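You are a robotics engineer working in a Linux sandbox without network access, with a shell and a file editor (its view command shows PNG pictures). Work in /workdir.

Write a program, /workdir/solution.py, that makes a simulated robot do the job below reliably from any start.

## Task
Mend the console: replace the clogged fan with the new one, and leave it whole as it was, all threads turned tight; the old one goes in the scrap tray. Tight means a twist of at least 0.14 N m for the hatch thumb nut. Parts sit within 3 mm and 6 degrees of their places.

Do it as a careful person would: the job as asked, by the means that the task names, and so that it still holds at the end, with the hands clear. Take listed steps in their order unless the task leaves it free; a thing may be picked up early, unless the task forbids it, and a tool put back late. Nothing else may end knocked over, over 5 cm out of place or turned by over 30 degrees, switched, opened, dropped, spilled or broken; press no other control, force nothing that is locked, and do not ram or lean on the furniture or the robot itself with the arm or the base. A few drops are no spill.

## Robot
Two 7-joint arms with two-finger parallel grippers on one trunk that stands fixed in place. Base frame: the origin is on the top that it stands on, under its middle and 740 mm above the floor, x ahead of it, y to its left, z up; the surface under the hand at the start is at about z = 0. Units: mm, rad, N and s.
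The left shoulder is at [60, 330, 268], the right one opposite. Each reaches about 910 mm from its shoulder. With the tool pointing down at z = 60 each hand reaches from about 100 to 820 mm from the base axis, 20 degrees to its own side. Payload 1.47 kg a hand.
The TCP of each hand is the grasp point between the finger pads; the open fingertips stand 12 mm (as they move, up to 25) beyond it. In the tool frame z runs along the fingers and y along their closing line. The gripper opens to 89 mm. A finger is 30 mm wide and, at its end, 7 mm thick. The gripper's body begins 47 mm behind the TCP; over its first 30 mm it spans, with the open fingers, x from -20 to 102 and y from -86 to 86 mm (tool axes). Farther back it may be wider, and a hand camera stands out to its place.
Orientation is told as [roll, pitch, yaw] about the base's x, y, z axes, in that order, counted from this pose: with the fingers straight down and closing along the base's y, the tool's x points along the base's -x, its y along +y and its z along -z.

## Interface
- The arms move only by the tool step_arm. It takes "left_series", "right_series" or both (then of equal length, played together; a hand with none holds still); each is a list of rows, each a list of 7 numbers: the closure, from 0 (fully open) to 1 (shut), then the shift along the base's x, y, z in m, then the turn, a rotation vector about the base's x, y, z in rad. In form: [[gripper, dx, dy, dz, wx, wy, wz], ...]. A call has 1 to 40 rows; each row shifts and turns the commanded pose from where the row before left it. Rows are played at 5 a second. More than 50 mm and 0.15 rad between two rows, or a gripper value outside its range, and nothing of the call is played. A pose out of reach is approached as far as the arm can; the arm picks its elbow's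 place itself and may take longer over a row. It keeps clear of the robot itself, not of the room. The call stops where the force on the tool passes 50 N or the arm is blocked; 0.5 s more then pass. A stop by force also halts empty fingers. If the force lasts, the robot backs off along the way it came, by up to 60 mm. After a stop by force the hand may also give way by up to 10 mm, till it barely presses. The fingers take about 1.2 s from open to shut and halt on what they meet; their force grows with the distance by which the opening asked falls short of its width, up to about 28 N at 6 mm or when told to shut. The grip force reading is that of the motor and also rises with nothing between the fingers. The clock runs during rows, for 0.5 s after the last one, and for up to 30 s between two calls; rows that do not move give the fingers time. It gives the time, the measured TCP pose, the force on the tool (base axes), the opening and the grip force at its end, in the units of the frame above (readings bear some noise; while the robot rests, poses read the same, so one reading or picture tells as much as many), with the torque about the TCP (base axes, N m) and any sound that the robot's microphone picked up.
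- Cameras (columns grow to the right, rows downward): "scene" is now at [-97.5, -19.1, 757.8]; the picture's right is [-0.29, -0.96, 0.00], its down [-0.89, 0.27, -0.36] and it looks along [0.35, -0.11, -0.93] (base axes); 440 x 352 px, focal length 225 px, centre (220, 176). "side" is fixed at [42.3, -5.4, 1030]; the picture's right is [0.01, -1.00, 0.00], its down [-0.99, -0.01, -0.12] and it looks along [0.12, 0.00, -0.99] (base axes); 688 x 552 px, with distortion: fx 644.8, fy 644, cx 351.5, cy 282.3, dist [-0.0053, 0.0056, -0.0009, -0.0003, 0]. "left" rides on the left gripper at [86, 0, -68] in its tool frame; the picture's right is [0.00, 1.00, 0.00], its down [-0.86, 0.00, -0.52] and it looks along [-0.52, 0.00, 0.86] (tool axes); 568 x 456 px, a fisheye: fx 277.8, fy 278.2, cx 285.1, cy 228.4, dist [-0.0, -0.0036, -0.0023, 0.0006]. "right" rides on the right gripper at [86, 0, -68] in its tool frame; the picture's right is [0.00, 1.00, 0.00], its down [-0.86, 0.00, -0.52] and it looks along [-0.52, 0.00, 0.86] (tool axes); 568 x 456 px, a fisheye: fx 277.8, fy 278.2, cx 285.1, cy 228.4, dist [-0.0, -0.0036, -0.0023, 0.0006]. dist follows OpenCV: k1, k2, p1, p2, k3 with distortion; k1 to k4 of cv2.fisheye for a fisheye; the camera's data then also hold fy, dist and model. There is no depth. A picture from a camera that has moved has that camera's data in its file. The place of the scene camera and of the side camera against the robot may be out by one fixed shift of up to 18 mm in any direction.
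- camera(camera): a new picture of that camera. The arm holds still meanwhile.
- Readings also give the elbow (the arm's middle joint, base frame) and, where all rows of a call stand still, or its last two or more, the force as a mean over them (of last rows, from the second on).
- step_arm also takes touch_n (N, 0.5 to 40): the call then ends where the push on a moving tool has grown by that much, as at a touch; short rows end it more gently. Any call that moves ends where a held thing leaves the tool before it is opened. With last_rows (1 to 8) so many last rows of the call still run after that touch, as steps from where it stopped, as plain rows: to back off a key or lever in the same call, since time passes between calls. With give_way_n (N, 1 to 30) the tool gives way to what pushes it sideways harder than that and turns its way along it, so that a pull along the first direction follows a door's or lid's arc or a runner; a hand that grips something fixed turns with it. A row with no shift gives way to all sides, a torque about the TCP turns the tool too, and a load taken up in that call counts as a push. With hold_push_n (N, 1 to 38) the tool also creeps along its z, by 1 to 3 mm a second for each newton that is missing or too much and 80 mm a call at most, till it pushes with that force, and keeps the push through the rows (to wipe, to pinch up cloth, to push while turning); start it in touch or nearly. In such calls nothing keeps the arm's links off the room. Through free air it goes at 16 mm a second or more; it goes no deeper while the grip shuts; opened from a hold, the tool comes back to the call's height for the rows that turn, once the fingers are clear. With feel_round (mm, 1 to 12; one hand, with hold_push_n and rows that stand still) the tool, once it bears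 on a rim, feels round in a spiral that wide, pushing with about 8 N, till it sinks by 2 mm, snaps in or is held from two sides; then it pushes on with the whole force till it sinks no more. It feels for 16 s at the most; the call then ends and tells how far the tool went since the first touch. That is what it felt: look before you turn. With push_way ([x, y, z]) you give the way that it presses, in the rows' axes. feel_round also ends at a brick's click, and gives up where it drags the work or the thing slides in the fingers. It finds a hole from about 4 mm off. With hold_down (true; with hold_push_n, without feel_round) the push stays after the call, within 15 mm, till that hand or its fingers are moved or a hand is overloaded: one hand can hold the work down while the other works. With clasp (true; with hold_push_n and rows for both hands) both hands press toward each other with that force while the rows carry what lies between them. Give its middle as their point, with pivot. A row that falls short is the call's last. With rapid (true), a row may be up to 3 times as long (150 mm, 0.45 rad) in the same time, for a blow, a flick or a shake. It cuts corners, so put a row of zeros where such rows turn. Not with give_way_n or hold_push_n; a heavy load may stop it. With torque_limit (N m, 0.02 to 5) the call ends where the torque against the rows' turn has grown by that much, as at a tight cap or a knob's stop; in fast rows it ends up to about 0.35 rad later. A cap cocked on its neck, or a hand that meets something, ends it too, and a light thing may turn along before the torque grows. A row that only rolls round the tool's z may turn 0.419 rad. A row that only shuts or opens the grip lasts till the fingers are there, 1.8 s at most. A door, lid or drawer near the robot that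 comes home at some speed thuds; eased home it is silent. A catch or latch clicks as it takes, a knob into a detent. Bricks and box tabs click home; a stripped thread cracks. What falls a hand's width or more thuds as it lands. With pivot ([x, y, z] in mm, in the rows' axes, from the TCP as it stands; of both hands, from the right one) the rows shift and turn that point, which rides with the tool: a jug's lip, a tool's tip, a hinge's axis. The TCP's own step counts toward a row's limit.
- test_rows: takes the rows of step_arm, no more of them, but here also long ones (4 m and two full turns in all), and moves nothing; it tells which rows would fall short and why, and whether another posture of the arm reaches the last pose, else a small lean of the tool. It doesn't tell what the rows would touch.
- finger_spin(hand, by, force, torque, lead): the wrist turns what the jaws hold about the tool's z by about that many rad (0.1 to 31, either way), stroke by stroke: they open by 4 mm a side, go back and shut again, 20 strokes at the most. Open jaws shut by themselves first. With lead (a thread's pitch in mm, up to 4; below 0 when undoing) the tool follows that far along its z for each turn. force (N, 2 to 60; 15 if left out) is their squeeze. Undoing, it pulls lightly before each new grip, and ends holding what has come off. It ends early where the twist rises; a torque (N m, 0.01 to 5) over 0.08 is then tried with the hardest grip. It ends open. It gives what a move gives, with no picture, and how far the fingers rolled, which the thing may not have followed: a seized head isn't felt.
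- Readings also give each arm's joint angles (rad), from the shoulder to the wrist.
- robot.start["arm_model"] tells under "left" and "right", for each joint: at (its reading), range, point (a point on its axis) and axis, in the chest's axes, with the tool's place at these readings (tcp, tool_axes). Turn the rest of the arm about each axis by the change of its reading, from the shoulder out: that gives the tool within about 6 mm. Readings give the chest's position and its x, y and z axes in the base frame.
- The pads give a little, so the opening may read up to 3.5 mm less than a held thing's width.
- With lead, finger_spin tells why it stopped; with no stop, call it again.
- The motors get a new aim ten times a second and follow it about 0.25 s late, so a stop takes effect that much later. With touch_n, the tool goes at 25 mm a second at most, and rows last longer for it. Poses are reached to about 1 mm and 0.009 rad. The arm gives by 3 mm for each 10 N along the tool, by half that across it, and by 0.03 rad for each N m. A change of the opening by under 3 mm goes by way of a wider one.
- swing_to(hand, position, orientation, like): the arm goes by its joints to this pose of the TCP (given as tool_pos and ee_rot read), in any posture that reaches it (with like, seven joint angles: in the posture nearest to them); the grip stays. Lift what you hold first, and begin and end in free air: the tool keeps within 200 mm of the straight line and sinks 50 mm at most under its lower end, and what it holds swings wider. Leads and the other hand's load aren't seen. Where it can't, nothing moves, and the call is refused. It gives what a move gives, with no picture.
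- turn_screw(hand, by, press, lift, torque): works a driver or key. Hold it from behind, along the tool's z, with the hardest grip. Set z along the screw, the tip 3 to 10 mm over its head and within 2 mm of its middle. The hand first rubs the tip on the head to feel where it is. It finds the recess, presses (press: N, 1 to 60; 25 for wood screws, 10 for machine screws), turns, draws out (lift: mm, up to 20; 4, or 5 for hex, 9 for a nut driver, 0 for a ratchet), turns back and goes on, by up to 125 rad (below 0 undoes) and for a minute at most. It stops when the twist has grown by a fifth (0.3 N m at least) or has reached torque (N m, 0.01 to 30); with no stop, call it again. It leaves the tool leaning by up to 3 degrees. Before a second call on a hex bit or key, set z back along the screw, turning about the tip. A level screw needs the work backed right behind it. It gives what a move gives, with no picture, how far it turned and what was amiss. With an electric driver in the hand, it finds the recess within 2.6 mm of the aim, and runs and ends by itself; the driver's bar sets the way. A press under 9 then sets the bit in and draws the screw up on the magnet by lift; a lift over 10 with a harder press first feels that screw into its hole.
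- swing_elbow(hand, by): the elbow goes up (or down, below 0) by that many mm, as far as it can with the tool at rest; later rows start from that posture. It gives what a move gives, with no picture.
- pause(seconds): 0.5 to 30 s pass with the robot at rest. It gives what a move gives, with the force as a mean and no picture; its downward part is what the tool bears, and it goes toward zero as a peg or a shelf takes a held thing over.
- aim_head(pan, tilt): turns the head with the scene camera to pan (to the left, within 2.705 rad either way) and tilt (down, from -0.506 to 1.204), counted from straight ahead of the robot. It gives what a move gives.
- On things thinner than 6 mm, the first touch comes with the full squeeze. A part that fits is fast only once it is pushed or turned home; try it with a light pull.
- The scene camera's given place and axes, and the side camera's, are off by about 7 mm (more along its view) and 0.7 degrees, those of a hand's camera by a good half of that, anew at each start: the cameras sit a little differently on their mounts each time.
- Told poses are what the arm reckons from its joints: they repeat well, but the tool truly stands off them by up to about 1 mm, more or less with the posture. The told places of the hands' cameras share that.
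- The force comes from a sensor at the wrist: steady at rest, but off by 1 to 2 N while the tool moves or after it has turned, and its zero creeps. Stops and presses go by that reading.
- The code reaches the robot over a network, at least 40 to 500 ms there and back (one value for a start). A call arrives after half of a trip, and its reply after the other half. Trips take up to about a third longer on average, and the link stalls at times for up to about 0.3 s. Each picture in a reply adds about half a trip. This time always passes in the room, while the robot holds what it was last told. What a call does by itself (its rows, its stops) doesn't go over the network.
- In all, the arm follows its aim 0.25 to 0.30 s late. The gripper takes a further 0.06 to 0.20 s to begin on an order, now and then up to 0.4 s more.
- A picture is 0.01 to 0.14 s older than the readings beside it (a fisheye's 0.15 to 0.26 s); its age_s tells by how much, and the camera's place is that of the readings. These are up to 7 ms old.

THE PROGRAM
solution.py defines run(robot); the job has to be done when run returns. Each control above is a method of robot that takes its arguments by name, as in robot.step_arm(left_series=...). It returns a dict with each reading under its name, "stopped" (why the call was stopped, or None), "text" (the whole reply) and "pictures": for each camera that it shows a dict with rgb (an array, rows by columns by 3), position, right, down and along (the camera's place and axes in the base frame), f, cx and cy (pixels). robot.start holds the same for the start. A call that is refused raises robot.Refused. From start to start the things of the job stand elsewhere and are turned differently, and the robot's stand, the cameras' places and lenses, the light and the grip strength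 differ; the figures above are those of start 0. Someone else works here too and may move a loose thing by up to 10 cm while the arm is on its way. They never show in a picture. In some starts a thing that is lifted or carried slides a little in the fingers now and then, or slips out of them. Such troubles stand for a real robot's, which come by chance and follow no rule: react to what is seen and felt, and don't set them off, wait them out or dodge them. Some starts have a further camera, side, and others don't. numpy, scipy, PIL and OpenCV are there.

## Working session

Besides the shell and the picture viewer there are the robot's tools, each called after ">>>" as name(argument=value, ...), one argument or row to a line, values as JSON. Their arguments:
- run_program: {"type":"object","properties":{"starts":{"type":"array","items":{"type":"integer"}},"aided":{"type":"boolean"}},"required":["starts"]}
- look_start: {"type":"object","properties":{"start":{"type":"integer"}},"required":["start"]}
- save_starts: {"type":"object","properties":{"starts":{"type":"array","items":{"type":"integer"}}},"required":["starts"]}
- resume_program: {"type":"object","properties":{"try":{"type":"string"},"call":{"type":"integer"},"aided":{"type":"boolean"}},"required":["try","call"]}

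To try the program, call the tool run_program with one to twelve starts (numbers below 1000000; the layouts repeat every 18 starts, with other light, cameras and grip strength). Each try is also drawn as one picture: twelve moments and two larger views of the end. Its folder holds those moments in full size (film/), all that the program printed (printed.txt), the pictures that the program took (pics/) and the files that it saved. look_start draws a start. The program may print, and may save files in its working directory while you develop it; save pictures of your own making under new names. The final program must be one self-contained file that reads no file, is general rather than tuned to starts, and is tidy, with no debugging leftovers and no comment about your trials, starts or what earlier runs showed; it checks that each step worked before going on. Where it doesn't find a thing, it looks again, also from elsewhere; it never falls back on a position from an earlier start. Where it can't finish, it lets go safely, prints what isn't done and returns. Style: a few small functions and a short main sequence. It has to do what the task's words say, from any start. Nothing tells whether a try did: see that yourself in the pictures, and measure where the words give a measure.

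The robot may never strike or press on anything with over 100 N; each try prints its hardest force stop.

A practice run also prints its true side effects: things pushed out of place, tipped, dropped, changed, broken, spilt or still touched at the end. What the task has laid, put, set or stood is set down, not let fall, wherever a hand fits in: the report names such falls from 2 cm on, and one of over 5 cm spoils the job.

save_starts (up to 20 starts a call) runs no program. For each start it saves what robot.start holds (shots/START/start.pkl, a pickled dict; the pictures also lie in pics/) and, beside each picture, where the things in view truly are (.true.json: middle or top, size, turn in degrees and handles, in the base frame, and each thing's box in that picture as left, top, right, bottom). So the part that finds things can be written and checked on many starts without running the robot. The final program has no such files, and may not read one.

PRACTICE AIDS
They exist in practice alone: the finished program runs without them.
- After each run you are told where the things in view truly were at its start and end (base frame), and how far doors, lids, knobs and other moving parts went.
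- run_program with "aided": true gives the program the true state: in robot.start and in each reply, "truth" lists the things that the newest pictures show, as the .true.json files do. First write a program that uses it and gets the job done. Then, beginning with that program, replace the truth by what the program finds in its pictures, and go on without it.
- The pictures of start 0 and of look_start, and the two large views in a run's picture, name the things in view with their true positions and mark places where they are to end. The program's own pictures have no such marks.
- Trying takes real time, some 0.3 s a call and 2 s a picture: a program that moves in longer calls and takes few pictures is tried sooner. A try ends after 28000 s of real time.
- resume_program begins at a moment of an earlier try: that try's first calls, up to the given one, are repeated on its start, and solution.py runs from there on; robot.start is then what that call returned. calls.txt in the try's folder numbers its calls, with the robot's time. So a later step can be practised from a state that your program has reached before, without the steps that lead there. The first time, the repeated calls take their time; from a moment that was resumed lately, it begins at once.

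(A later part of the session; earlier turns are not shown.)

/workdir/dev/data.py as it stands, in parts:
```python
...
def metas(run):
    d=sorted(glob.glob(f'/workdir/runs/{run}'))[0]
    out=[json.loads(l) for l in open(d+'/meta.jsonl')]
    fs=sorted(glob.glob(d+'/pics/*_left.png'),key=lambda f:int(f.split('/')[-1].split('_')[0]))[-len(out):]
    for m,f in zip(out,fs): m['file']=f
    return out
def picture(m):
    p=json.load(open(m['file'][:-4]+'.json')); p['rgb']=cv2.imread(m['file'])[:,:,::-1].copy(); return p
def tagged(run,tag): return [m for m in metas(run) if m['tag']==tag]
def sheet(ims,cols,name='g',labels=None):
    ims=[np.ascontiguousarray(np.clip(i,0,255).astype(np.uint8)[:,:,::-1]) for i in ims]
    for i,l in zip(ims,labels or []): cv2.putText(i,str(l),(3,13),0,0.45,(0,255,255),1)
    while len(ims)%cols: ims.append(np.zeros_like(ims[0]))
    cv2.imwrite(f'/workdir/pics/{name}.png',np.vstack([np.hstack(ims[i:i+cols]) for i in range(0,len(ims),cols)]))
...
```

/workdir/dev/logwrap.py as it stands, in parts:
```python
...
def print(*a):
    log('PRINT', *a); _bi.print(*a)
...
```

View /workdir/pics/g.png

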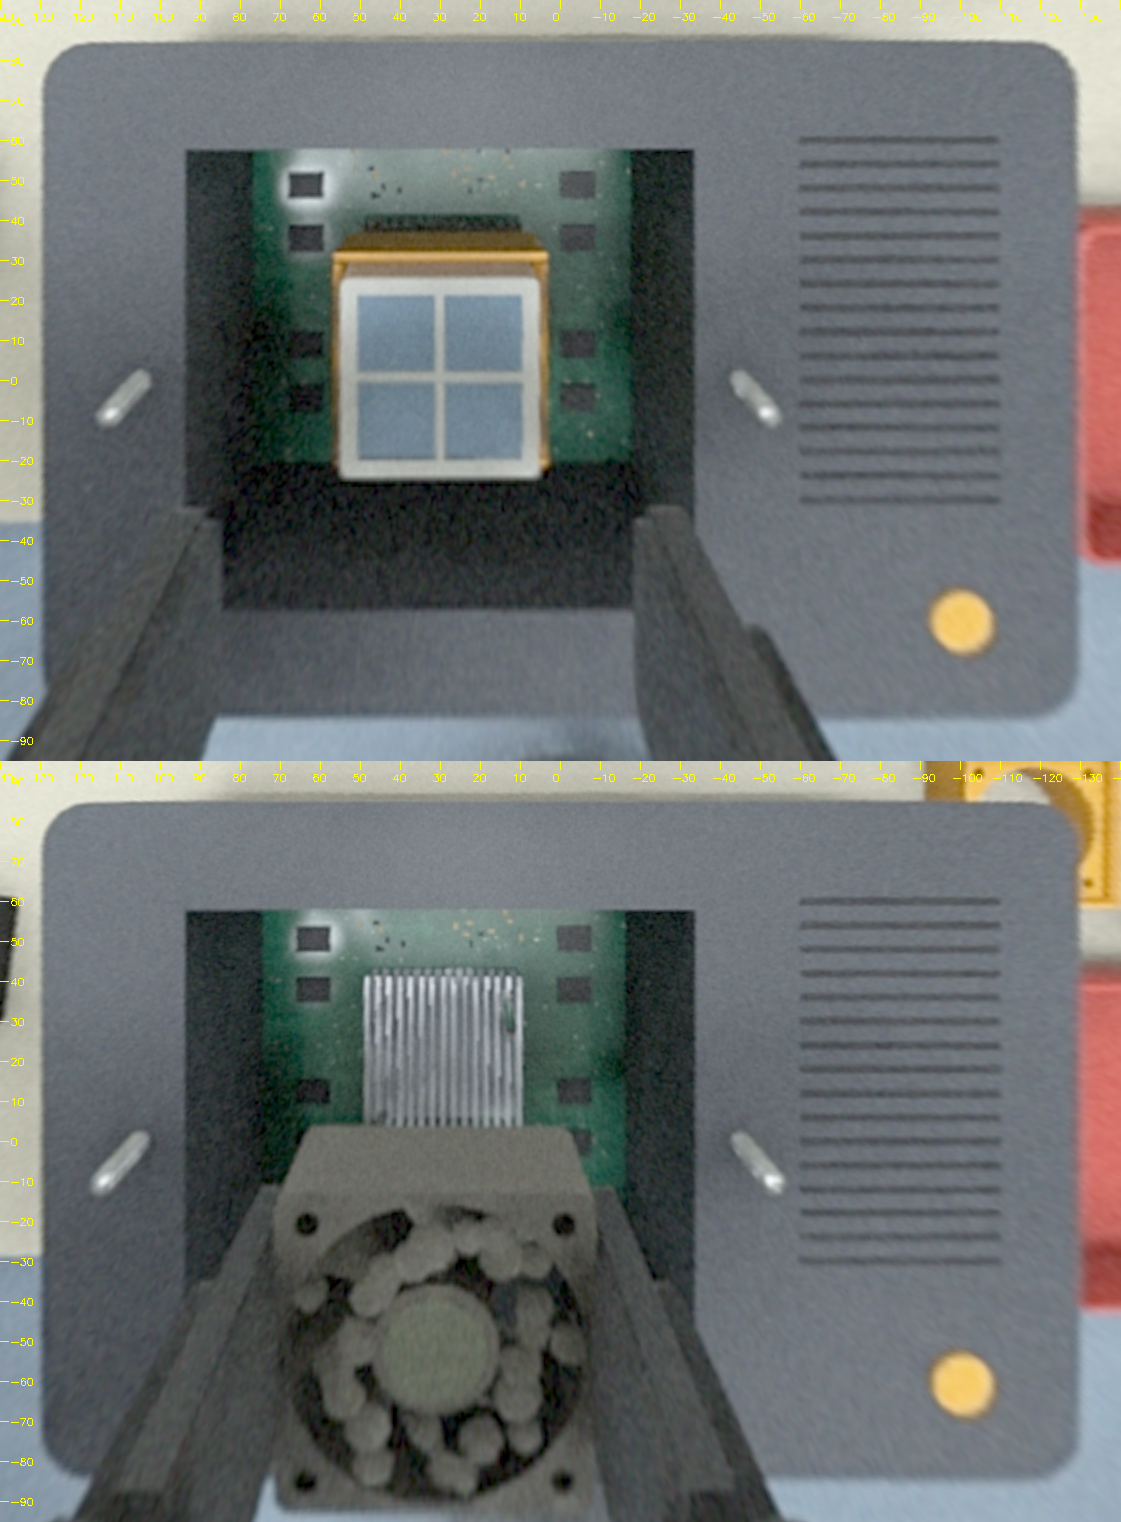

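```bash
cd /workdir/dev; ls -la; cat b_geo.py b_mod.py b_vis.py
```

```text
total 160
drwxr-xr-x 2 agent agent 4096 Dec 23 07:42 .
drwxr-xr-x 7 agent agent 4096 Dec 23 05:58 ..
-rw-r--r-- 1 agent agent 3692 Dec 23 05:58 a_arm.py
-rw-r--r-- 1 agent agent  545 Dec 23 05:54 a_exp1.py
-rw-r--r-- 1 agent agent  771 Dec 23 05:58 a_exp2.py
-rw-r--r-- 1 agent agent 1857 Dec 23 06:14 a_exp3.py
-rw-r--r-- 1 agent agent 1008 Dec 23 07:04 a_exp4.py
-rw-r--r-- 1 agent agent 1205 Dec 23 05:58 a_help.py
-rw-r--r-- 1 agent agent 2763 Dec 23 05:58 a_job1.py
-rw-r--r-- 1 agent agent 5874 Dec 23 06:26 a_job2.py
-rw-r--r-- 1 agent agent 1433 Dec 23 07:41 b_geo.py
-rw-r--r-- 1 agent agent 1913 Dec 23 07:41 b_mod.py
-rw-r--r-- 1 agent agent 7216 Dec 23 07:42 b_vis.py
-rw-r--r-- 1 agent agent 1593 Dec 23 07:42 base.py
-rw-r--r-- 1 agent agent 4010 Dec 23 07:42 cal.pkl
-rw-r--r-- 1 agent agent  934 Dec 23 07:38 data.py
-rw-r--r-- 1 agent agent  475 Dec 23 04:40 e1.py
-rw-r--r-- 1 agent agent  212 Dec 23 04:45 e2.py
-rw-r--r-- 1 agent agent 1163 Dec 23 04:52 e3.py
-rw-r--r-- 1 agent agent  291 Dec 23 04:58 e4.py
-rw-r--r-- 1 agent agent  611 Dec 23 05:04 e5.py
-rw-r--r-- 1 agent agent  871 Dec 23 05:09 e6.py
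-rw-r--r-- 1 agent agent 1584 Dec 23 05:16 e7.py
-rw-r--r-- 1 agent agent 1466 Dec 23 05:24 e8.py
-rw-r--r-- 1 agent agent  176 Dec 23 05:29 fix0.npy
-rw-r--r-- 1 agent agent  866 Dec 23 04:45 grid.py
-rw-r--r-- 1 agent agent 3555 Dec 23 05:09 lib0.py
-rw-r--r-- 1 agent agent 2221 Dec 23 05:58 logwrap.py
-rwxr-xr-x 1 agent agent   44 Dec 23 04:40 mk.sh
-rw-r--r-- 1 agent agent 1541 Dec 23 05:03 model.json
-rw-r--r-- 1 agent agent 1548 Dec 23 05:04 model.py
-rwxr-xr-x 1 agent agent  269 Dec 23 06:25 short.sh
-rw-r--r-- 1 agent agent  637 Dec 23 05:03 t1.py
-rw-r--r-- 1 agent agent 1140 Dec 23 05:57 t2.py
-rw-r--r-- 1 agent agent 1516 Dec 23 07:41 t3.py
-rw-r--r-- 1 agent agent  840 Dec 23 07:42 t4.py
-rw-r--r-- 1 agent agent 4430 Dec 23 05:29 vis0.py
"""Mend the console: swap its clogged fan for the new one and close it up again.

The left hand does the work, guided by its own camera. Lengths are in mm and poses are
4 x 4 matrices in the base frame. A thing's origin is the middle of its underside.
"""
from dataclasses import dataclass
from functools import cache

import cv2
import numpy as np
from numpy.linalg import inv, norm
from scipy.optimize import least_squares
from scipy.spatial.transform import Rotation


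# ---------------------------------------------------------------- poses

def frame(position=(0, 0, 0), turn=(0, 0, 0)):
    pose = np.eye(4)
    pose[:3, :3], pose[:3, 3] = Rotation.from_rotvec(turn).as_matrix(), position
    return pose


def spin(angle):
    return frame(turn=(0, 0, angle))


def raised(pose, height):
    return frame((0, 0, height)) @ pose


def at_height(pose, z):
    return raised(pose, z - pose[2, 3])


def turn_of(pose):
    return Rotation.from_matrix(pose[:3, :3]).as_rotvec()


def yaw_of(pose):
    return np.arctan2(pose[1, 0] - pose[0, 1], pose[0, 0] + pose[1, 1])


def tilt_of(pose):
    return np.arccos(min(pose[2, 2], 1.0))


def apply(pose, points):
    return np.asarray(points) @ pose[:3, :3].T + pose[:3, 3]


def wrap(angle, period=2 * np.pi):
    return (angle + period / 2) % period - period / 2


def grid(xs, ys, zs):
    return np.stack(np.meshgrid(xs, ys, zs, indexing="ij"), -1).reshape(-1, 3).astype(float)


# ---------------------------------------------------------------- the things

EDGE = np.dtype([("at", float, 3), ("along", float, 3), ("out", float, 3), ("colour", float, 3), ("side", float)])
# The step in log colour that is expected from an outline's inside to its outside.
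ANY, DARK, LIGHT = (0, 0, 0), (0.33, 0.33, 0.33), (-0.33, -0.33, -0.33)
GREEN, WARM, RED, BLUE = (0.6, -1, 0.2), (-0.6, 0, 0.6), (-0.7, 0.7, 0), (1, 0, -0.3)
NEAR, FAR = 1, -1  # an edge that counts only while its side faces the camera, or faces away
FREE = np.array([20, 20, 20, 0.5, 0.5, 0.5])


def outline(points, outwards, z, colour, side):
    return np.array([((x, y, z), (-b, a, 0), (a, b, 0), colour, side) for (x, y), (a, b) in zip(points, outwards)], EDGE)


def ring(radius, z, colour, centre=(0, 0), count=16, side=0):
    outwards = np.array([(np.cos(a), np.sin(a)) for a in np.arange(count) * 2 * np.pi / count])
    return outline(centre + radius * outwards, outwards, z, colour, side)


def rectangle(half, z, colour, centre=(0, 0), step=5, corner=2, side=0):
    points, outwards = [], []
    for out in np.array([(1, 0), (-1, 0), (0, 1), (0, -1)]):
        span = np.abs(out[::-1]) @ half - corner
        for s in np.linspace(-span, span, int(2 * span / step) + 1) if span > 0 else ():
            points.append(centre + out * half + s * out[::-1])
            outwards.append(out)
    return outline(points, outwards, z, colour, side)


def silhouette(half, height, colour, **spacing):
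    return np.r_[rectangle(half, height, colour, side=FAR, **spacing), rectangle(half, 0, colour, side=NEAR, **spacing)]


def holes(radius, z):
    return np.concatenate([ring(radius, z, DARK, (x, y), 4) for x in (-20, 20) for y in (-20, 20)])

HATCH_EDGES = np.concatenate([rectangle((66, 88), 3, (0, 0, -1), step=6, corner=4)]
    + [rectangle((16, 1), 3, DARK, (x, y), 24, 3) for x in (-38, 38) for y in range(-50, 51, 5)])

# ---------------------------------------------------------------- seeing

class View:
    """A picture of the hand's fisheye camera, and where it was taken from."""

    def __init__(self, picture, hand_pose, mount):
        self.hand_pose, self.pose, self.lens = hand_pose, hand_pose @ mount, picture
        self.rgb = np.asarray(picture["rgb"], np.float32)

    def project(self, points):
        x, y, z = np.moveaxis(apply(inv(self.pose), points), -1, 0)
        radius = np.hypot(x, y) + 1e-9
        angle = np.arctan2(radius, z)
        scale = angle * np.polyval([*self.lens["dist"][::-1], 1], angle ** 2) / radius
        return np.stack([self.lens["f"] * scale * x + self.lens["cx"], self.lens["fy"] * scale * y + self.lens["cy"]], -1)

    def sample(self, pixels):
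        return cv2.remap(self.rgb, pixels.astype(np.float32), None, cv2.INTER_CUBIC, borderMode=cv2.BORDER_REPLICATE).clip(0)

    def shows(self, pixels):
        offset = pixels - (self.lens["cx"], self.lens["cy"])
        return (np.abs(offset) < np.array(self.rgb.shape[1::-1]) / 2 - 8).all(-1) & (norm(offset, axis=-1) < self.lens["f"])

    def facing(self, edges, pose):
        """The edges that this view can show of a thing at that pose."""
        towards = apply(inv(pose), self.pose[:3, 3]) - edges["at"]
        wanted = edges["side"] * (towards * edges["out"]).sum(1) >= 0
        return edges[wanted & self.shows(self.project(apply(pose, edges["at"])))]


def contrast(step, colour):
    """How strongly a step in log colour is of the expected kind; any kind where colour is zero."""
    return np.where(np.any(colour, -1), (step * colour).sum(-1), 0.4 * norm(step, axis=-1))


def trace(view, edges, pose, reach):
    """Seek each edge within reach (px) of where the pose puts it: gives pixel, normal, strength."""
    pixel, ahead, outside = (view.project(apply(pose, edges["at"] + 0.2 * way)) for way in (0, edges["along"], edges["out"]))
    along = (ahead - pixel) / norm(ahead - pixel, axis=1, keepdims=True)
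    normal = along[:, ::-1] * (1, -1)
    normal *= np.sign(((outside - pixel) * normal).sum(1, keepdims=True))
    offsets = np.arange(-reach - 1.5, reach + 1.6, 0.5)
    rungs = pixel[:, None] + offsets[:, None] * normal[:, None]
    profile = np.mean([view.sample(rungs + shift * along[:, None]) for shift in (-1, 0, 1)], 0)
    outer, inner = profile[:, 4:] + profile[:, 3:-1], profile[:, 1:-3] + profile[:, :-4]
    level = (outer + inner).mean(1, keepdims=True) / 2 + 16
    gain = contrast((outer - inner) / level, edges["colour"][:, None])
    peaks = (gain[:, 1:-1] >= gain[:, :-2]) & (gain[:, 1:-1] > gain[:, 2:])
    rating = np.where(peaks, gain[:, 1:-1] / (1 + (offsets[3:-3] / (reach + 1)) ** 2), 0)
    row, best = np.arange(len(edges)), rating.argmax(1)
    before, peak, after = (gain[row, best + k] for k in range(3))
    offset = offsets[3:-3][best] + 0.25 * (before - after) / np.minimum(before - 2 * peak + after, -1e-6)
    strength = np.clip(peak / 0.12 - 0.2, 0, 1) * (rating.max(1) > 0)
    return pixel + np.where(strength > 0, offset, 0)[:, None] * normal, normal, strength


def misfit(view, edges, pose, traced):
    pixel, normal, strength = traced
    return ((view.project(apply(pose, edges["at"])) - pixel) * normal).sum(1) * np.sqrt(strength)


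def solve(residuals, count, reach):
    """Minimise residuals(x), which gives misfits in px and priors, with little weight on stray edges."""
    def softened(x):
        misfits, priors = residuals(x)
        return np.r_[np.sign(misfits) * np.sqrt(np.log1p((misfits / (0.25 + reach / 4)) ** 2)), priors]
    return least_squares(softened, np.zeros(count), x_scale=np.resize([1, 1, 1, 0.02, 0.02, 0.02], count), max_nfev=12).x


def fit(view, edges, guess, leeway, reaches=(4, 2, 1, 1)):
    """Refine a pose on the picture's edges. Gives it with the share of edges that bear it out."""
    pose, moved = guess, np.zeros(6)
    for reach in reaches:
        seen = view.facing(edges, pose)
        if len(seen) < 12:
            return guess, 0.0
        traced = trace(view, seen, pose, reach)
        moved += solve(lambda x: (misfit(view, seen, guess @ frame(*np.split(moved + x, 2)), traced), (moved + x) / leeway), 6, reach)
        pose = guess @ frame(*np.split(moved, 2))
    traced = trace(view, seen, pose, 1)
    return pose, float(np.mean(traced[2] * (np.abs(misfit(view, seen, pose, traced)) < 0.8)))


def scan(view, edges, near, distance, angle, cell, count=1):
    """The poses within distance and angle of near, in its own plane, where the top edges match best."""
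    top = edges["at"][:, 2].max()
    edges = edges[edges["at"][:, 2] > top - 4.5]
    radius = norm(edges["at"][:, :2], axis=1).max()
    rim, span = int(radius / cell) + 1, 2 * int(distance / cell) + 1
    axis = (np.arange(span + 2 * rim) - span // 2 - rim) * cell
    pixels = view.project(apply(near, grid(axis, axis, [top]))).reshape(len(axis), -1, 2)
    image = cv2.GaussianBlur(np.log(view.sample(pixels) + 16), (0, 0), 0.9)
    dx, dy = np.gradient(image, axis=(0, 1)) * view.shows(pixels)[..., None]

    @cache
    def response(colour, sector):
        cos, sin = np.cos(sector * np.pi / 12), np.sin(sector * np.pi / 12)
        across, along = (contrast(slope, np.array(colour)) for slope in (cos * dx + sin * dy, cos * dy - sin * dx))
        return ((across - np.abs(along) / 2) / (np.abs(across) + np.abs(along) + 0.03)).astype(np.float32)

    turns = np.linspace(-angle, angle, 2 * int(np.ceil(angle * radius / cell / 1.5)) + 1)
    best, best_turn = np.full((span, span), -np.inf), np.zeros((span, span))
    for turn in turns:
        cells = np.rint(apply(spin(turn), edges["at"])[:, :2] / cell).astype(int) + rim
        sectors = np.rint((np.arctan2(edges["out"][:, 1], edges["out"][:, 0]) + turn) * 12 / np.pi).astype(int) % 24
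        total = np.zeros((span, span), np.float32)
        for (i, j), sector, colour in zip(cells.tolist(), sectors.tolist(), edges["colour"].tolist()):
            total += response(tuple(colour), sector)[i:i + span, j:j + span]
        best_turn[total > best], best = turn, np.maximum(total, best)
    peaks = np.argwhere(best == cv2.dilate(best, np.ones((15, 15))))
    peaks = sorted(peaks.tolist(), key=lambda peak: -best[tuple(peak)])[:count]
    return [near @ frame((axis[i + rim], axis[j + rim], 0), (0, 0, best_turn[i, j])) for i, j in peaks]


def calibrate(views, edges, pose, mount):
    """How the camera truly sits on the hand, from views of one level thing at a known height."""
    traced = []
    for view in views:
        found, score = fit(view, edges, scan(view, edges, pose, 14, 0.06, 1)[0], FREE)
        seen = view.facing(edges, found)
        traced.append((seen, trace(view, seen, found, 1)))

    def residuals(x):
        for view in views:
            view.pose = view.hand_pose @ mount @ frame(x[:3], x[3:6])
        moved = pose @ frame((x[6], x[7], 0), (0, 0, x[8]))
        return np.concatenate([misfit(view, seen, moved, hits) for view, (seen, hits) in zip(views, traced)])
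    x = least_squares(residuals, np.zeros(9), loss="soft_l1", x_scale="jac").x
    return mount @ frame(x[:3], x[3:6]), pose @ frame((x[6], x[7], 0), (0, 0, x[8])), residuals(x)
```

```bash
cd /workdir/dev; cat a_arm.py; cat base.py data.py t4.py; cat mk.sh short.sh logwrap.py
```

```text
import numpy as np, cv2
from numpy.linalg import inv, norm
from scipy.optimize import least_squares
from scipy.spatial.transform import Rotation

TRAVEL_Z = 135.0
FULL_OPENING = 89.0

class Trouble(Exception):
    pass

def frame(position=(0, 0, 0), turn=(0, 0, 0)):
    pose = np.eye(4)
    pose[:3, :3], pose[:3, 3] = Rotation.from_rotvec(turn).as_matrix(), position
    return pose
def spin(angle): return frame(turn=(0, 0, angle))
def raised(pose, height): return frame((0, 0, height)) @ pose
def at_height(pose, z): return raised(pose, z - pose[2, 3])
def turn_of(pose): return Rotation.from_matrix(pose[:3, :3]).as_rotvec()
def yaw_of(pose): return np.arctan2(pose[1, 0] - pose[0, 1], pose[0, 0] + pose[1, 1])
def wrap(angle, period=2 * np.pi): return (angle + period / 2) % period - period / 2

class Hand:
    def __init__(self, robot, side):
        self.robot, self.side, self.reply, self.closure = robot, side, robot.start, 0.0
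        arm = robot.start["arm_model"][side]
        self.shoulder, self.sense = np.array(arm["point"][0][:2]), -arm["axis"][0][2]

    def read(self, name):
        return np.array(self.reply[f"{self.side}_{name}"])

    @property
    def pose(self):
        return frame(self.read("tool_pos"), Rotation.from_euler("xyz", self.read("ee_rot")).as_rotvec())

    def bearing(self, pose):
        x, y = pose[:2, 3] - self.shoulder
        return np.arctan2(y, x)

    def roll(self, pose):
        return wrap(yaw_of(pose) - np.pi - self.bearing(pose))

    def rows_through(self, goals, step):
        rows, last, roll = [], self.pose, self.sense * self.read("joint angles")[6]
        for goal in goals:
            swing = wrap(self.bearing(goal) - self.bearing(last))
            expected = self.roll(goal) - roll + swing
            yaw = expected + wrap(yaw_of(goal) - yaw_of(last) - expected)
            roll += yaw - swing
            lean, shift = turn_of(inv(spin(yaw) @ last) @ goal), goal[:3, 3] - last[:3, 3]
            angle = abs(yaw) + norm(lean)
            tail = 1 / max(norm(shift) / 3, angle / 0.03, 1)
            count = int(np.ceil(max(norm(shift) / step, angle / 0.145)))
            times = np.r_[np.linspace(0, 1 - tail, count + 1), 1] if tail < 0.5 and step > 3 else np.linspace(0, 1, count + 1)
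            path = [frame(shift * t) @ frame(last[:3, 3]) @ spin(yaw * t) @ frame(-last[:3, 3]) @ last @ frame(turn=lean * t) for t in times]
            rows += [[self.closure, *((b - a)[:3, 3] / 1000), *turn_of(b @ inv(a))] for a, b in zip(path, path[1:])]
            last = goal
        return rows

    def play(self, rows, **options):
        for first in range(0, len(rows), 40):
            series = {f"{self.side}_series": np.array(rows[first:first + 40], float).tolist()}
            self.reply = self.robot.step_arm(**series, **options)
            if self.reply["stopped"]:
                return False
        return True

    def still(self, count):
        return [[self.closure, 0, 0, 0, 0, 0, 0]] * count

    def move(self, *goals, step=40.0, rest=0, **options):
        return self.play(self.rows_through(goals, step) + self.still(rest), **options)

    def travel(self, goal):
        z = max(TRAVEL_Z, goal[2, 3])
        here = self.pose
        way = [at_height(here, z)] if here[2, 3] < z - 5 else []
        way += [at_height(goal, z)] + ([goal] if goal[2, 3] < z else [])
        return self.move(*way, rest=2)

    def set_opening(self, width):
        self.closure = float(np.clip(1 - width / FULL_OPENING, 0, 1))
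        self.play(self.still(1))

    def command(self, name, **arguments):
        self.reply = getattr(self.robot, name)(hand=self.side, **arguments)
        return self.reply["text"]
import sys,time,pickle,os; sys.path.insert(0,'/workdir/dev')
from data import *
for f in ('b_geo','b_mod','b_vis'): exec(open(f'/workdir/dev/{f}.py').read())
np.set_printoptions(precision=2,suppress=True,linewidth=200)
def tool(m): st=m['state']; return frame(st['left_tool_pos'],Rotation.from_euler('xyz',st['left_ee_rot']).as_rotvec())
def well(s):
    t=[t for t in metas(f'017_start{s}')[1]['truth'] if t['name']=='service hatch'][0]; return frame((*t['centre'][:2],74))
def told(m):
    p=picture(m); return inv(tool(m))@frame(p['position'],Rotation.from_matrix(np.array([p['right'],p['down'],p['along']]).T).as_rotvec())
CAL=pickle.load(open('/workdir/dev/cal.pkl','rb')) if os.path.exists('/workdir/dev/cal.pkl') else {}
def view(s,m): return View(picture(m),tool(m),CAL[s][0])
def topview(v,pose,half,res,z=0):
    xs=np.arange(half[0],-half[0]-1e-6,-res); ys=np.arange(half[1],-half[1]-1e-6,-res)
    return v.sample(v.project(apply(pose,grid(xs,ys,[z]))).reshape(len(xs),len(ys),2))
def overlay(v,edges,pose,h=110,k=2,gain=1):
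    c=v.project(apply(pose,[0,0,8.])).astype(int); im=cv2.copyMakeBorder(v.rgb,h,h,h,h,0)[c[1]:c[1]+2*h,c[0]:c[0]+2*h]
    if im.shape[:2]!=(2*h,2*h): return np.zeros((int(2*h*k),int(2*h*k),3))
    im=cv2.resize(255*(im/255)**0.7,None,fx=k,fy=k,interpolation=cv2.INTER_CUBIC)
    e=v.facing(edges,pose)
    if len(e):
        tr=trace(v,e,pose,1); ok=tr[2]*(np.abs(misfit(v,e,pose,tr))<.8)
        for p,o in zip((v.project(apply(pose,e['at']))-c+h+.5)*k-.5,ok): cv2.circle(im,tuple(np.rint(p).astype(int).tolist()),1,(255*(1-o),255*o,0),-1)
    return im
import json, glob, cv2, numpy as np
def metas(run):
    d=sorted(glob.glob(f'/workdir/runs/{run}'))[0]
    out=[json.loads(l) for l in open(d+'/meta.jsonl')]
    fs=sorted(glob.glob(d+'/pics/*_left.png'),key=lambda f:int(f.split('/')[-1].split('_')[0]))[-len(out):]
    for m,f in zip(out,fs): m['file']=f
    return out
def picture(m):
    p=json.load(open(m['file'][:-4]+'.json')); p['rgb']=cv2.imread(m['file'])[:,:,::-1].copy(); return p
def tagged(run,tag): return [m for m in metas(run) if m['tag']==tag]
def sheet(ims,cols,name='g',labels=None):
    ims=[np.ascontiguousarray(np.clip(i,0,255).astype(np.uint8)[:,:,::-1]) for i in ims]
    for i,l in zip(ims,labels or []): cv2.putText(i,str(l),(3,13),0,0.45,(0,255,255),1)
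    while len(ims)%cols: ims.append(np.zeros_like(ims[0]))
    cv2.imwrite(f'/workdir/pics/{name}.png',np.vstack([np.hstack(ims[i:i+cols]) for i in range(0,len(ims),cols)]))
STARTS=[1,3,5,6,7,8,10,11,12]
from base import *
for s in (1,2,3,4,5,6,7,8,10,11,12,13):
    ms=metas(f'017_start{s}'); W=well(s)
    cal=[m for m in ms if m['tag']=='calib'][:3]+[m for m in ms if m['tag']=='survey'][:2]
    NOM=told(cal[1]); t0=time.time()
    mount,P,res=calibrate([View(picture(m),tool(m),NOM) for m in cal],HATCH_EDGES,W,NOM); CAL[s]=(mount,P)
    D=inv(NOM)@mount
    print(s,'mount',D[:3,3],1000*turn_of(D),'hatch',P[:2,3]-W[:2,3],'%.1f'%(1000*yaw_of(P)),'res %.2f %.2f'%(np.median(np.abs(res)),np.mean(np.abs(res)<.7)),'%.1fs'%(time.time()-t0))
pickle.dump(CAL,open('/workdir/dev/cal.pkl','wb'))
from vis0 import ruler
ims=[]
for s,tag in ((10,'hover filter'),(10,'high old fan')):
    m=tagged(f'017_start{s}',tag)[0]; ims.append(ruler(topview(view(s,m),CAL[s][1]@frame((0,-30,0)),(95,140),0.25),(95,140),0.25,gamma=.55)[:,:,::-1])
sheet(ims,1)
#!/bin/bash
cat "$@" > /workdir/solution.py
#!/bin/bash
sed -E 's/the force on the tool changed by as much as was asked; the commanded pose now lies on the row.s line, as far along as the tool got/touch/; s/ q237=[^ ]* e=[^ ]*//; s/ t=[0-9.]*//; s/; the commanded pose.*//; s/ \(left hand\)//' "$@" | cut -c1-260


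# ---- dev only ----
import time as _time, traceback as _tb, builtins as _bi
_log = open('log.txt', 'w')
def log(*a):
    _log.write(' '.join(str(x) for x in a) + '\n'); _log.flush()
def print(*a):
    log('PRINT', *a); _bi.print(*a)
def _brief(r, hand):
    keys = [('t', 'time_s')] + [(a, hand + k) for a, k in (('p', '_tool_pos'), ('r', '_ee_rot'), ('F', '_contact_force'), ('T', '_ft_torque'), ('w', '_width'))]
    s = ' '.join(f"{a}={r.get(k)}".replace(', ', ',') for a, k in keys)
    q = r.get(hand + '_joint angles')
    if q: s += f' q237={q[1]:.1f},{q[2]:.1f},{q[6]:.1f} e=' + ','.join('%.0f' % v for v in r[hand + '_elbow'])
    extra = [l for l in r['text'].split('\n') if l and not l.startswith(('time_s', 'left_', 'right_', 'chest', 'head pan', 'left joints', 'right joints'))]
    return s + (' | ' + ' / '.join(extra) if extra else '')
class _Proxy:
    def __init__(s, robot): s._r = robot; s.start = robot.start; s.Refused = robot.Refused; s.n = 0; s.last = robot.start; s.tag = ''
    def __getattr__(s, name):
        def call(**kw):
            s.n += 1
            r = getattr(s._r, name)(**kw)
            hand = 'right' if 'right_series' in kw or kw.get('hand') == 'right' else 'left'
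            opts = {k: v for k, v in kw.items() if not k.endswith('_series') and k != 'hand'}
            if name == 'camera':
                log(f'#{s.n} PIC')
                import json
                with open('meta.jsonl', 'a') as f:
                    f.write(json.dumps({'n': s.n, 'state': {k: v for k, v in s.last.items() if k.startswith('left_')}, 'truth': r.get('truth'), 'tag': getattr(s, 'tag', '')}) + '\n')
            elif name == 'test_rows':
                log(f'#{s.n} test', r['text'][:150].replace('\n', ' '))
            else:
                s.last = r
                rows = kw.get(hand + '_series')
                d = f"{len(rows)}r c{rows[-1][0]:.2f} d={np.round(np.sum(rows, 0)[1:4] * 1000, 1).tolist()}".replace(', ', ',') if rows else name
                log(f'#{s.n}', hand[0], d, opts or '', _brief(r, hand))
            return r
        return call
_run = run
def run(robot):
    try:
        _run(_Proxy(robot))
    except Exception:
        log(_tb.format_exc()); raise
```

```bash
cd /workdir/dev; cat a_help.py a_job2.py; cat > t5.py <<'E'
from base import *
ms=metas('017_start1')
print([(m['tag']) for m in ms])
print(ms[0]['truth'])
sheet([picture(m)['rgb'] for m in ms if m['tag']=='survey'][:2]+[picture(tagged('017_start3','survey')[0])['rgb'],picture(tagged('017_start7','survey')[0])['rgb']],2)
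E
python3 t5.py
```

```text
# name: width, TCP height over base, base z when seated
PARTS={'nut':(22,26.5,77),'hatch':(28,29.5,74),'filter':(50,28.1,61),'duct':(57.2,23.6,49),'fan':(50,24.6,34)}
def truth(r,name): return [t for t in r['truth'] if t['name']==name]
def pic(h,tag):
    h.robot.tag=tag
    r=h.robot.camera(camera='left'); log('   pic',tag)
    for t in r.get('truth',[]):
        if t['name'] not in ('console leaflet','beige kit board','insulating tape','mug','scrap tray'):
            k=(t['name'],tuple(t['centre']),t['yaw'],t['tilt'])
            if k not in SEEN: SEEN.add(k); log('      ',*k)
    return r
SEEN=set()
def pick(h,kind,g,tag,lift=True):
    w=PARTS[kind][0]
    h.closure=1-(w+12)/89
    h.travel(raised(g,60)); pic(h,'hover '+tag)
    h.move(raised(g,25)); h.move(g,step=5,touch_n=5)
    h.set_opening(0); h.play(h.still(2)); pic(h,'gripped '+tag)
    seat=h.pose
    if lift: h.move(raised(seat,4),step=1); h.move(raised(seat,28),step=6,rest=2); pic(h,'lifted '+tag)
    return seat
def put(h,kind,g,tag):
    h.travel(raised(g,15)); pic(h,'before put '+tag)
    h.move(raised(g,-3),step=2,touch_n=4)
    h.set_opening(PARTS[kind][0]+12)
    h.move(raised(h.pose,60),rest=2); pic(h,'put '+tag)

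def now(L,name,near):
    r=L.robot.camera(camera='left')
    c=[t for t in r['truth'] if t['name']==name]
    return min(c,key=lambda t:norm(np.array(t['centre'][:2])-near[:2,3])) if c else None
NAME={'nut':'hatch thumb nut','hatch':'service hatch','filter':'dust filter','duct':'orange air duct','fan':'new fan'}
def elbow(L):
    e=L.read('elbow')[:2]-L.shoulder; a=L.bearing(L.pose)
    if abs(-e[0]*np.sin(a)+e[1]*np.cos(a))>40: L.command('swing_elbow',by=200)
def pick(h,kind,g,tag,lift=True,name=None):
    w=PARTS[kind][0]
    h.closure=1-(w+12)/89
    h.travel(raised(g,60)); elbow(h); r=pic(h,'hover '+tag)
    c=[t for t in r['truth'] if t['name']==(name or NAME[kind])]
    if c:
        t=min(c,key=lambda t:norm(np.array(t['centre'][:2])-g[:2,3])); d=np.array(t['centre'][:2])-g[:2,3]
        if norm(d)>2.5:
            log('MOVED',tag,d); g=frame((*d,0))@g
            if kind!='nut': g=g@spin(wrap(np.radians(t['yaw'])-yaw_of(g),np.pi/2 if kind!='hatch' else np.pi) if kind!='hatch' else wrap(np.radians(t['yaw'])-yaw_of(g),np.pi))
            h.travel(raised(g,60)); pic(h,'hover '+tag)
    h.move(raised(g,25)); h.move(g,step=5,touch_n=5)
    h.set_opening(0); h.play(h.still(1)); pic(h,'gripped '+tag)
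    if abs(h.read('width')-w)>3: log('BADGRIP',tag)
    seat=h.pose
    if lift: h.move(raised(seat,4),step=2); h.move(raised(seat,30),step=8,rest=2); pic(h,'lifted '+tag)
    return seat
def put(h,kind,g,tag):
    if not h.travel(raised(g,15)): log('STOPPED',tag); pic(h,'stopped'); raise Trouble
    pic(h,'before put '+tag)
    h.move(raised(g,-3),step=2.5,touch_n=4); p=h.pose
    h.set_opening(PARTS[kind][0]+12)
    h.move(raised(h.pose,60),rest=2); pic(h,'put '+tag)
    return p
def seat(L,kind,g,rise,tag):
    if not L.travel(raised(g,rise+5)): log('STOPPED',tag); pic(L,'stopped'); raise Trouble
    pic(L,'over seat '+tag)
    L.move(raised(g,-2),step=2.5,touch_n=4)
    if L.pose[2,3]>g[2,3]+1.5: L.play(L.still(5),hold_push_n=8,feel_round=3)
    log('DEPTH',tag,round(L.pose[2,3]-g[2,3],1)); pic(L,'pushed '+tag)
def release(L,kind):
    L.set_opening(PARTS[kind][0]+12); L.move(raised(L.pose,60),rest=2); pic(L,'seated '+kind)
def turn(L,g,z,roll,**o):
    rows=L.rows_through([at_height(g,z)@spin(roll)],40); d=np.sum(rows,0)
    n=int(np.ceil(abs(d[6])/0.41))
    return L.play([[L.closure,*(d[1:4]/n),0,0,d[6]/n]]*n,**o)
def run(robot):
    try: job(robot)
    except Trouble: pass
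def job(robot):
    L,R=Hand(robot,'left'),Hand(robot,'right')
    R.move(frame((270,-540,300),(0,0,-2.0))); L.reply=R.reply
    W=np.array(truth(robot.start,'service hatch')[0]['centre'][:2],float)
    for y in (200,0,-200):
        L.travel(frame((315,y,300),(0,0,np.pi))); elbow(L)
        r=pic(L,'survey')
        if y==200: F=truth(r,'new fan')[0]
    def G(kind,dx,dy,yaw,base=None):
        return frame((W[0]+dx,W[1]+dy,(PARTS[kind][2] if base is None else base)+PARTS[kind][1]),(0,0,yaw))
    for yaw in (0.4,2.1,3.8):
        L.travel(frame((W[0],W[1],170),(0,0,yaw))); pic(L,'calib')
    L.travel(frame((W[0]+40,W[1]+40,170),(0,0,np.pi))); pic(L,'calib')
    parks=[]; nuts=[]
    for s,park in ((1,(120,20)),(-1,(120,-60))):
        g=G('nut',0,75*s,0); g=g@spin(np.pi+L.bearing(g)); nuts.append(g)
        pick(L,'nut',g@spin(-2.65),'nut',lift=False); z=103.5
        for k in range(12):
            z=min(z+0.85,110.5); turn(L,g,z,2.65)
            if k>=6:
                L.play(L.still(2)); f=L.read('contact_force')[2]; L.move(at_height(L.pose,z+2.5),rest=2)
                if L.read('contact_force')[2]-f>-2: break
                L.move(at_height(L.pose,z))
            L.set_opening(32); turn(L,g,z,-2.65); L.set_opening(0)
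        log('STROKES',k+1); L.move(raised(L.pose,15),step=5,rest=2); pic(L,'lifted nut')
        parks.append(put(L,'nut',G('nut',park[0],(-190,370)[s>0],np.pi/2,6),'nut'))
    fx=F['centre'][0]-W[0]; fy=F['centre'][1]-W[1]
    sh=pick(L,'hatch',G('hatch',0,0,np.pi/2),'hatch'); ph=put(L,'hatch',G('hatch',*((80,255) if fx<-50 else (20,290+max(0,fy-150))),np.pi/2,6),'hatch')
    sf=pick(L,'filter',G('filter',0,0,np.pi),'filter'); pf=put(L,'filter',G('filter',62,-290,np.pi/2,6),'filter')
    sd=pick(L,'duct',G('duct',0,0,np.pi),'duct'); pd=put(L,'duct',G('duct',75,-215,np.pi/2,6),'duct')
    so=pick(L,'fan',G('fan',0,0,np.pi),'old fan',name='clogged fan')
    g=frame((*F['centre'][:2],F['centre'][2]+17.1),(0,0,np.radians(F['yaw'])))
    L.move(raised(so,70),rest=2); pic(L,'high old fan')
    if norm(g[:2,3]-L.shoulder)>215 and fy>175 and F['tilt']==0:
        put(L,'fan',G('fan',-30,-270,np.pi,10),'old fan')
        g=min((g@spin(k*np.pi/2) for k in range(4)),key=lambda g:abs(L.roll(g)))
        pick(L,'fan',g,'new fan')
    else:
        L.travel(at_height(frame((W[0]-30,W[1]-270,0),(0,0,np.pi)),135)); pic(L,'over tray')
        L.travel(frame((max(g[0,3],200),g[1,3]-60,150),(0,0,np.pi))); pic(L,'over new fan')
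    seat(L,'fan',so,26,'fan'); release(L,'fan')
    pick(L,'duct',pd,'duct'); seat(L,'duct',sd,11,'duct'); release(L,'duct')
    pick(L,'filter',pf,'filter'); seat(L,'filter',sf,4,'filter'); release(L,'filter')
    pick(L,'hatch',ph,'hatch'); seat(L,'hatch',sh,14,'hatch'); release(L,'hatch')
    for p,g in zip(parks,nuts):
        pick(L,'nut',p,'nut')
        seat(L,'nut',at_height(g,110)@spin(2.65),4,'nut'); z=109.5
        for k in range(12):
            z=max(z-0.85,103.5)
            if not turn(L,g,z,-2.65,torque_limit=0.1):
                L.play(L.still(2)); t0=L.read('ft_torque')[2]
                for j in range(12):
                    L.play([[1,0,0,0,0,0,-0.02]]+L.still(2))
                    if L.read('ft_torque')[2]-t0>0.2: break
                else: j=None
                log('TIGHT',k,j,L.read('ft_torque')[2]-t0)
                if j is not None: break
            L.set_opening(32); turn(L,g,z,2.65); L.set_opening(0)
        release(L,'nut')
['survey', 'survey', 'survey', 'calib', 'calib', 'calib', 'calib', 'hover nut', 'gripped nut', 'lifted nut', 'before put nut', 'put nut', 'hover nut', 'gripped nut', 'lifted nut', 'before put nut', 'put nut', 'hover hatch', 'gripped hatch', 'lifted hatch', 'before put hatch', 'put hatch', 'hover filter', 'gripped filter', 'lifted filter', 'before put filter', 'put filter', 'hover duct', 'gripped duct', 'lifted duct', 'before put duct', 'put duct', 'hover old fan', 'gripped old fan', 'lifted old fan', 'high old fan', 'over tray', 'over new fan', 'over seat fan', 'pushed fan', 'seated fan', 'hover duct', 'gripped duct', 'lifted duct', 'over seat duct', 'pushed duct', 'seated duct', 'hover filter', 'gripped filter', 'lifted filter', 'over seat filter', 'pushed filter', 'seated filter', 'hover hatch', 'hover hatch', 'gripped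 hatch', 'lifted hatch', 'over seat hatch', 'pushed hatch', 'seated hatch', 'hover nut', 'hover nut', 'gripped nut', 'lifted nut', 'over seat nut', 'pushed nut', 'seated nut', 'hover nut', 'gripped nut', 'lifted nut', 'over seat nut', 'pushed nut', 'seated nut']
[{'name': 'new fan', 'centre': [182.0, 248.0, 12.0], 'size': [50.0, 50.0, 15.0], 'yaw': 160.0, 'tilt': 8, 'foot_top_z': [0.0, 24.0]}, {'name': 'service hatch', 'centre': [287.0, 95.0, 83.0], 'size': [176.0, 132.0, 19.0], 'yaw': -90.0, 'tilt': 0, 'foot_top_z': [74.0, 93.0]}, {'name': 'hatch thumb nut', 'centre': [287.0, 170.0, 85.0], 'size': [22.0, 22.0, 17.0], 'yaw': -90.0, 'tilt': 0, 'foot_top_z': [77.0, 94.0]}, {'name': 'hatch thumb nut', 'centre': [287.0, 20.0, 85.0], 'size': [22.0, 22.0, 17.0], 'yaw': -90.0, 'tilt': 0, 'foot_top_z': [77.0, 94.0]}, {'name': 'scrap tray', 'top': [257.0, -175.0, 10.0], 'size': [120.0, 100.0], 'yaw': -90.0}, {'name': 'game console', 'centre': [287.0, 65.0, 47.0], 'size': [260.0, 170.0, 82.0], 'yaw': -90.0, 'tilt': 0, 'foot_top_z': [6.0, 88.0]}, {'name': 'beige kit board', 'centre': [312.0, 110.0, 3.0], 'size': [760.0, 240.0, 6.0], 'yaw': -90.0, 'tilt': 0, 'foot_top_z': [0.0, 6.0]}, {'name': 'console leaflet', 'centre': [571.0, 190.0, 133.0], 'size': [420.0, 193.0, 265.0], 'yaw': -92.0, 'tilt': 0, 'foot_top_z': [0.0, 265.0]}]
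```

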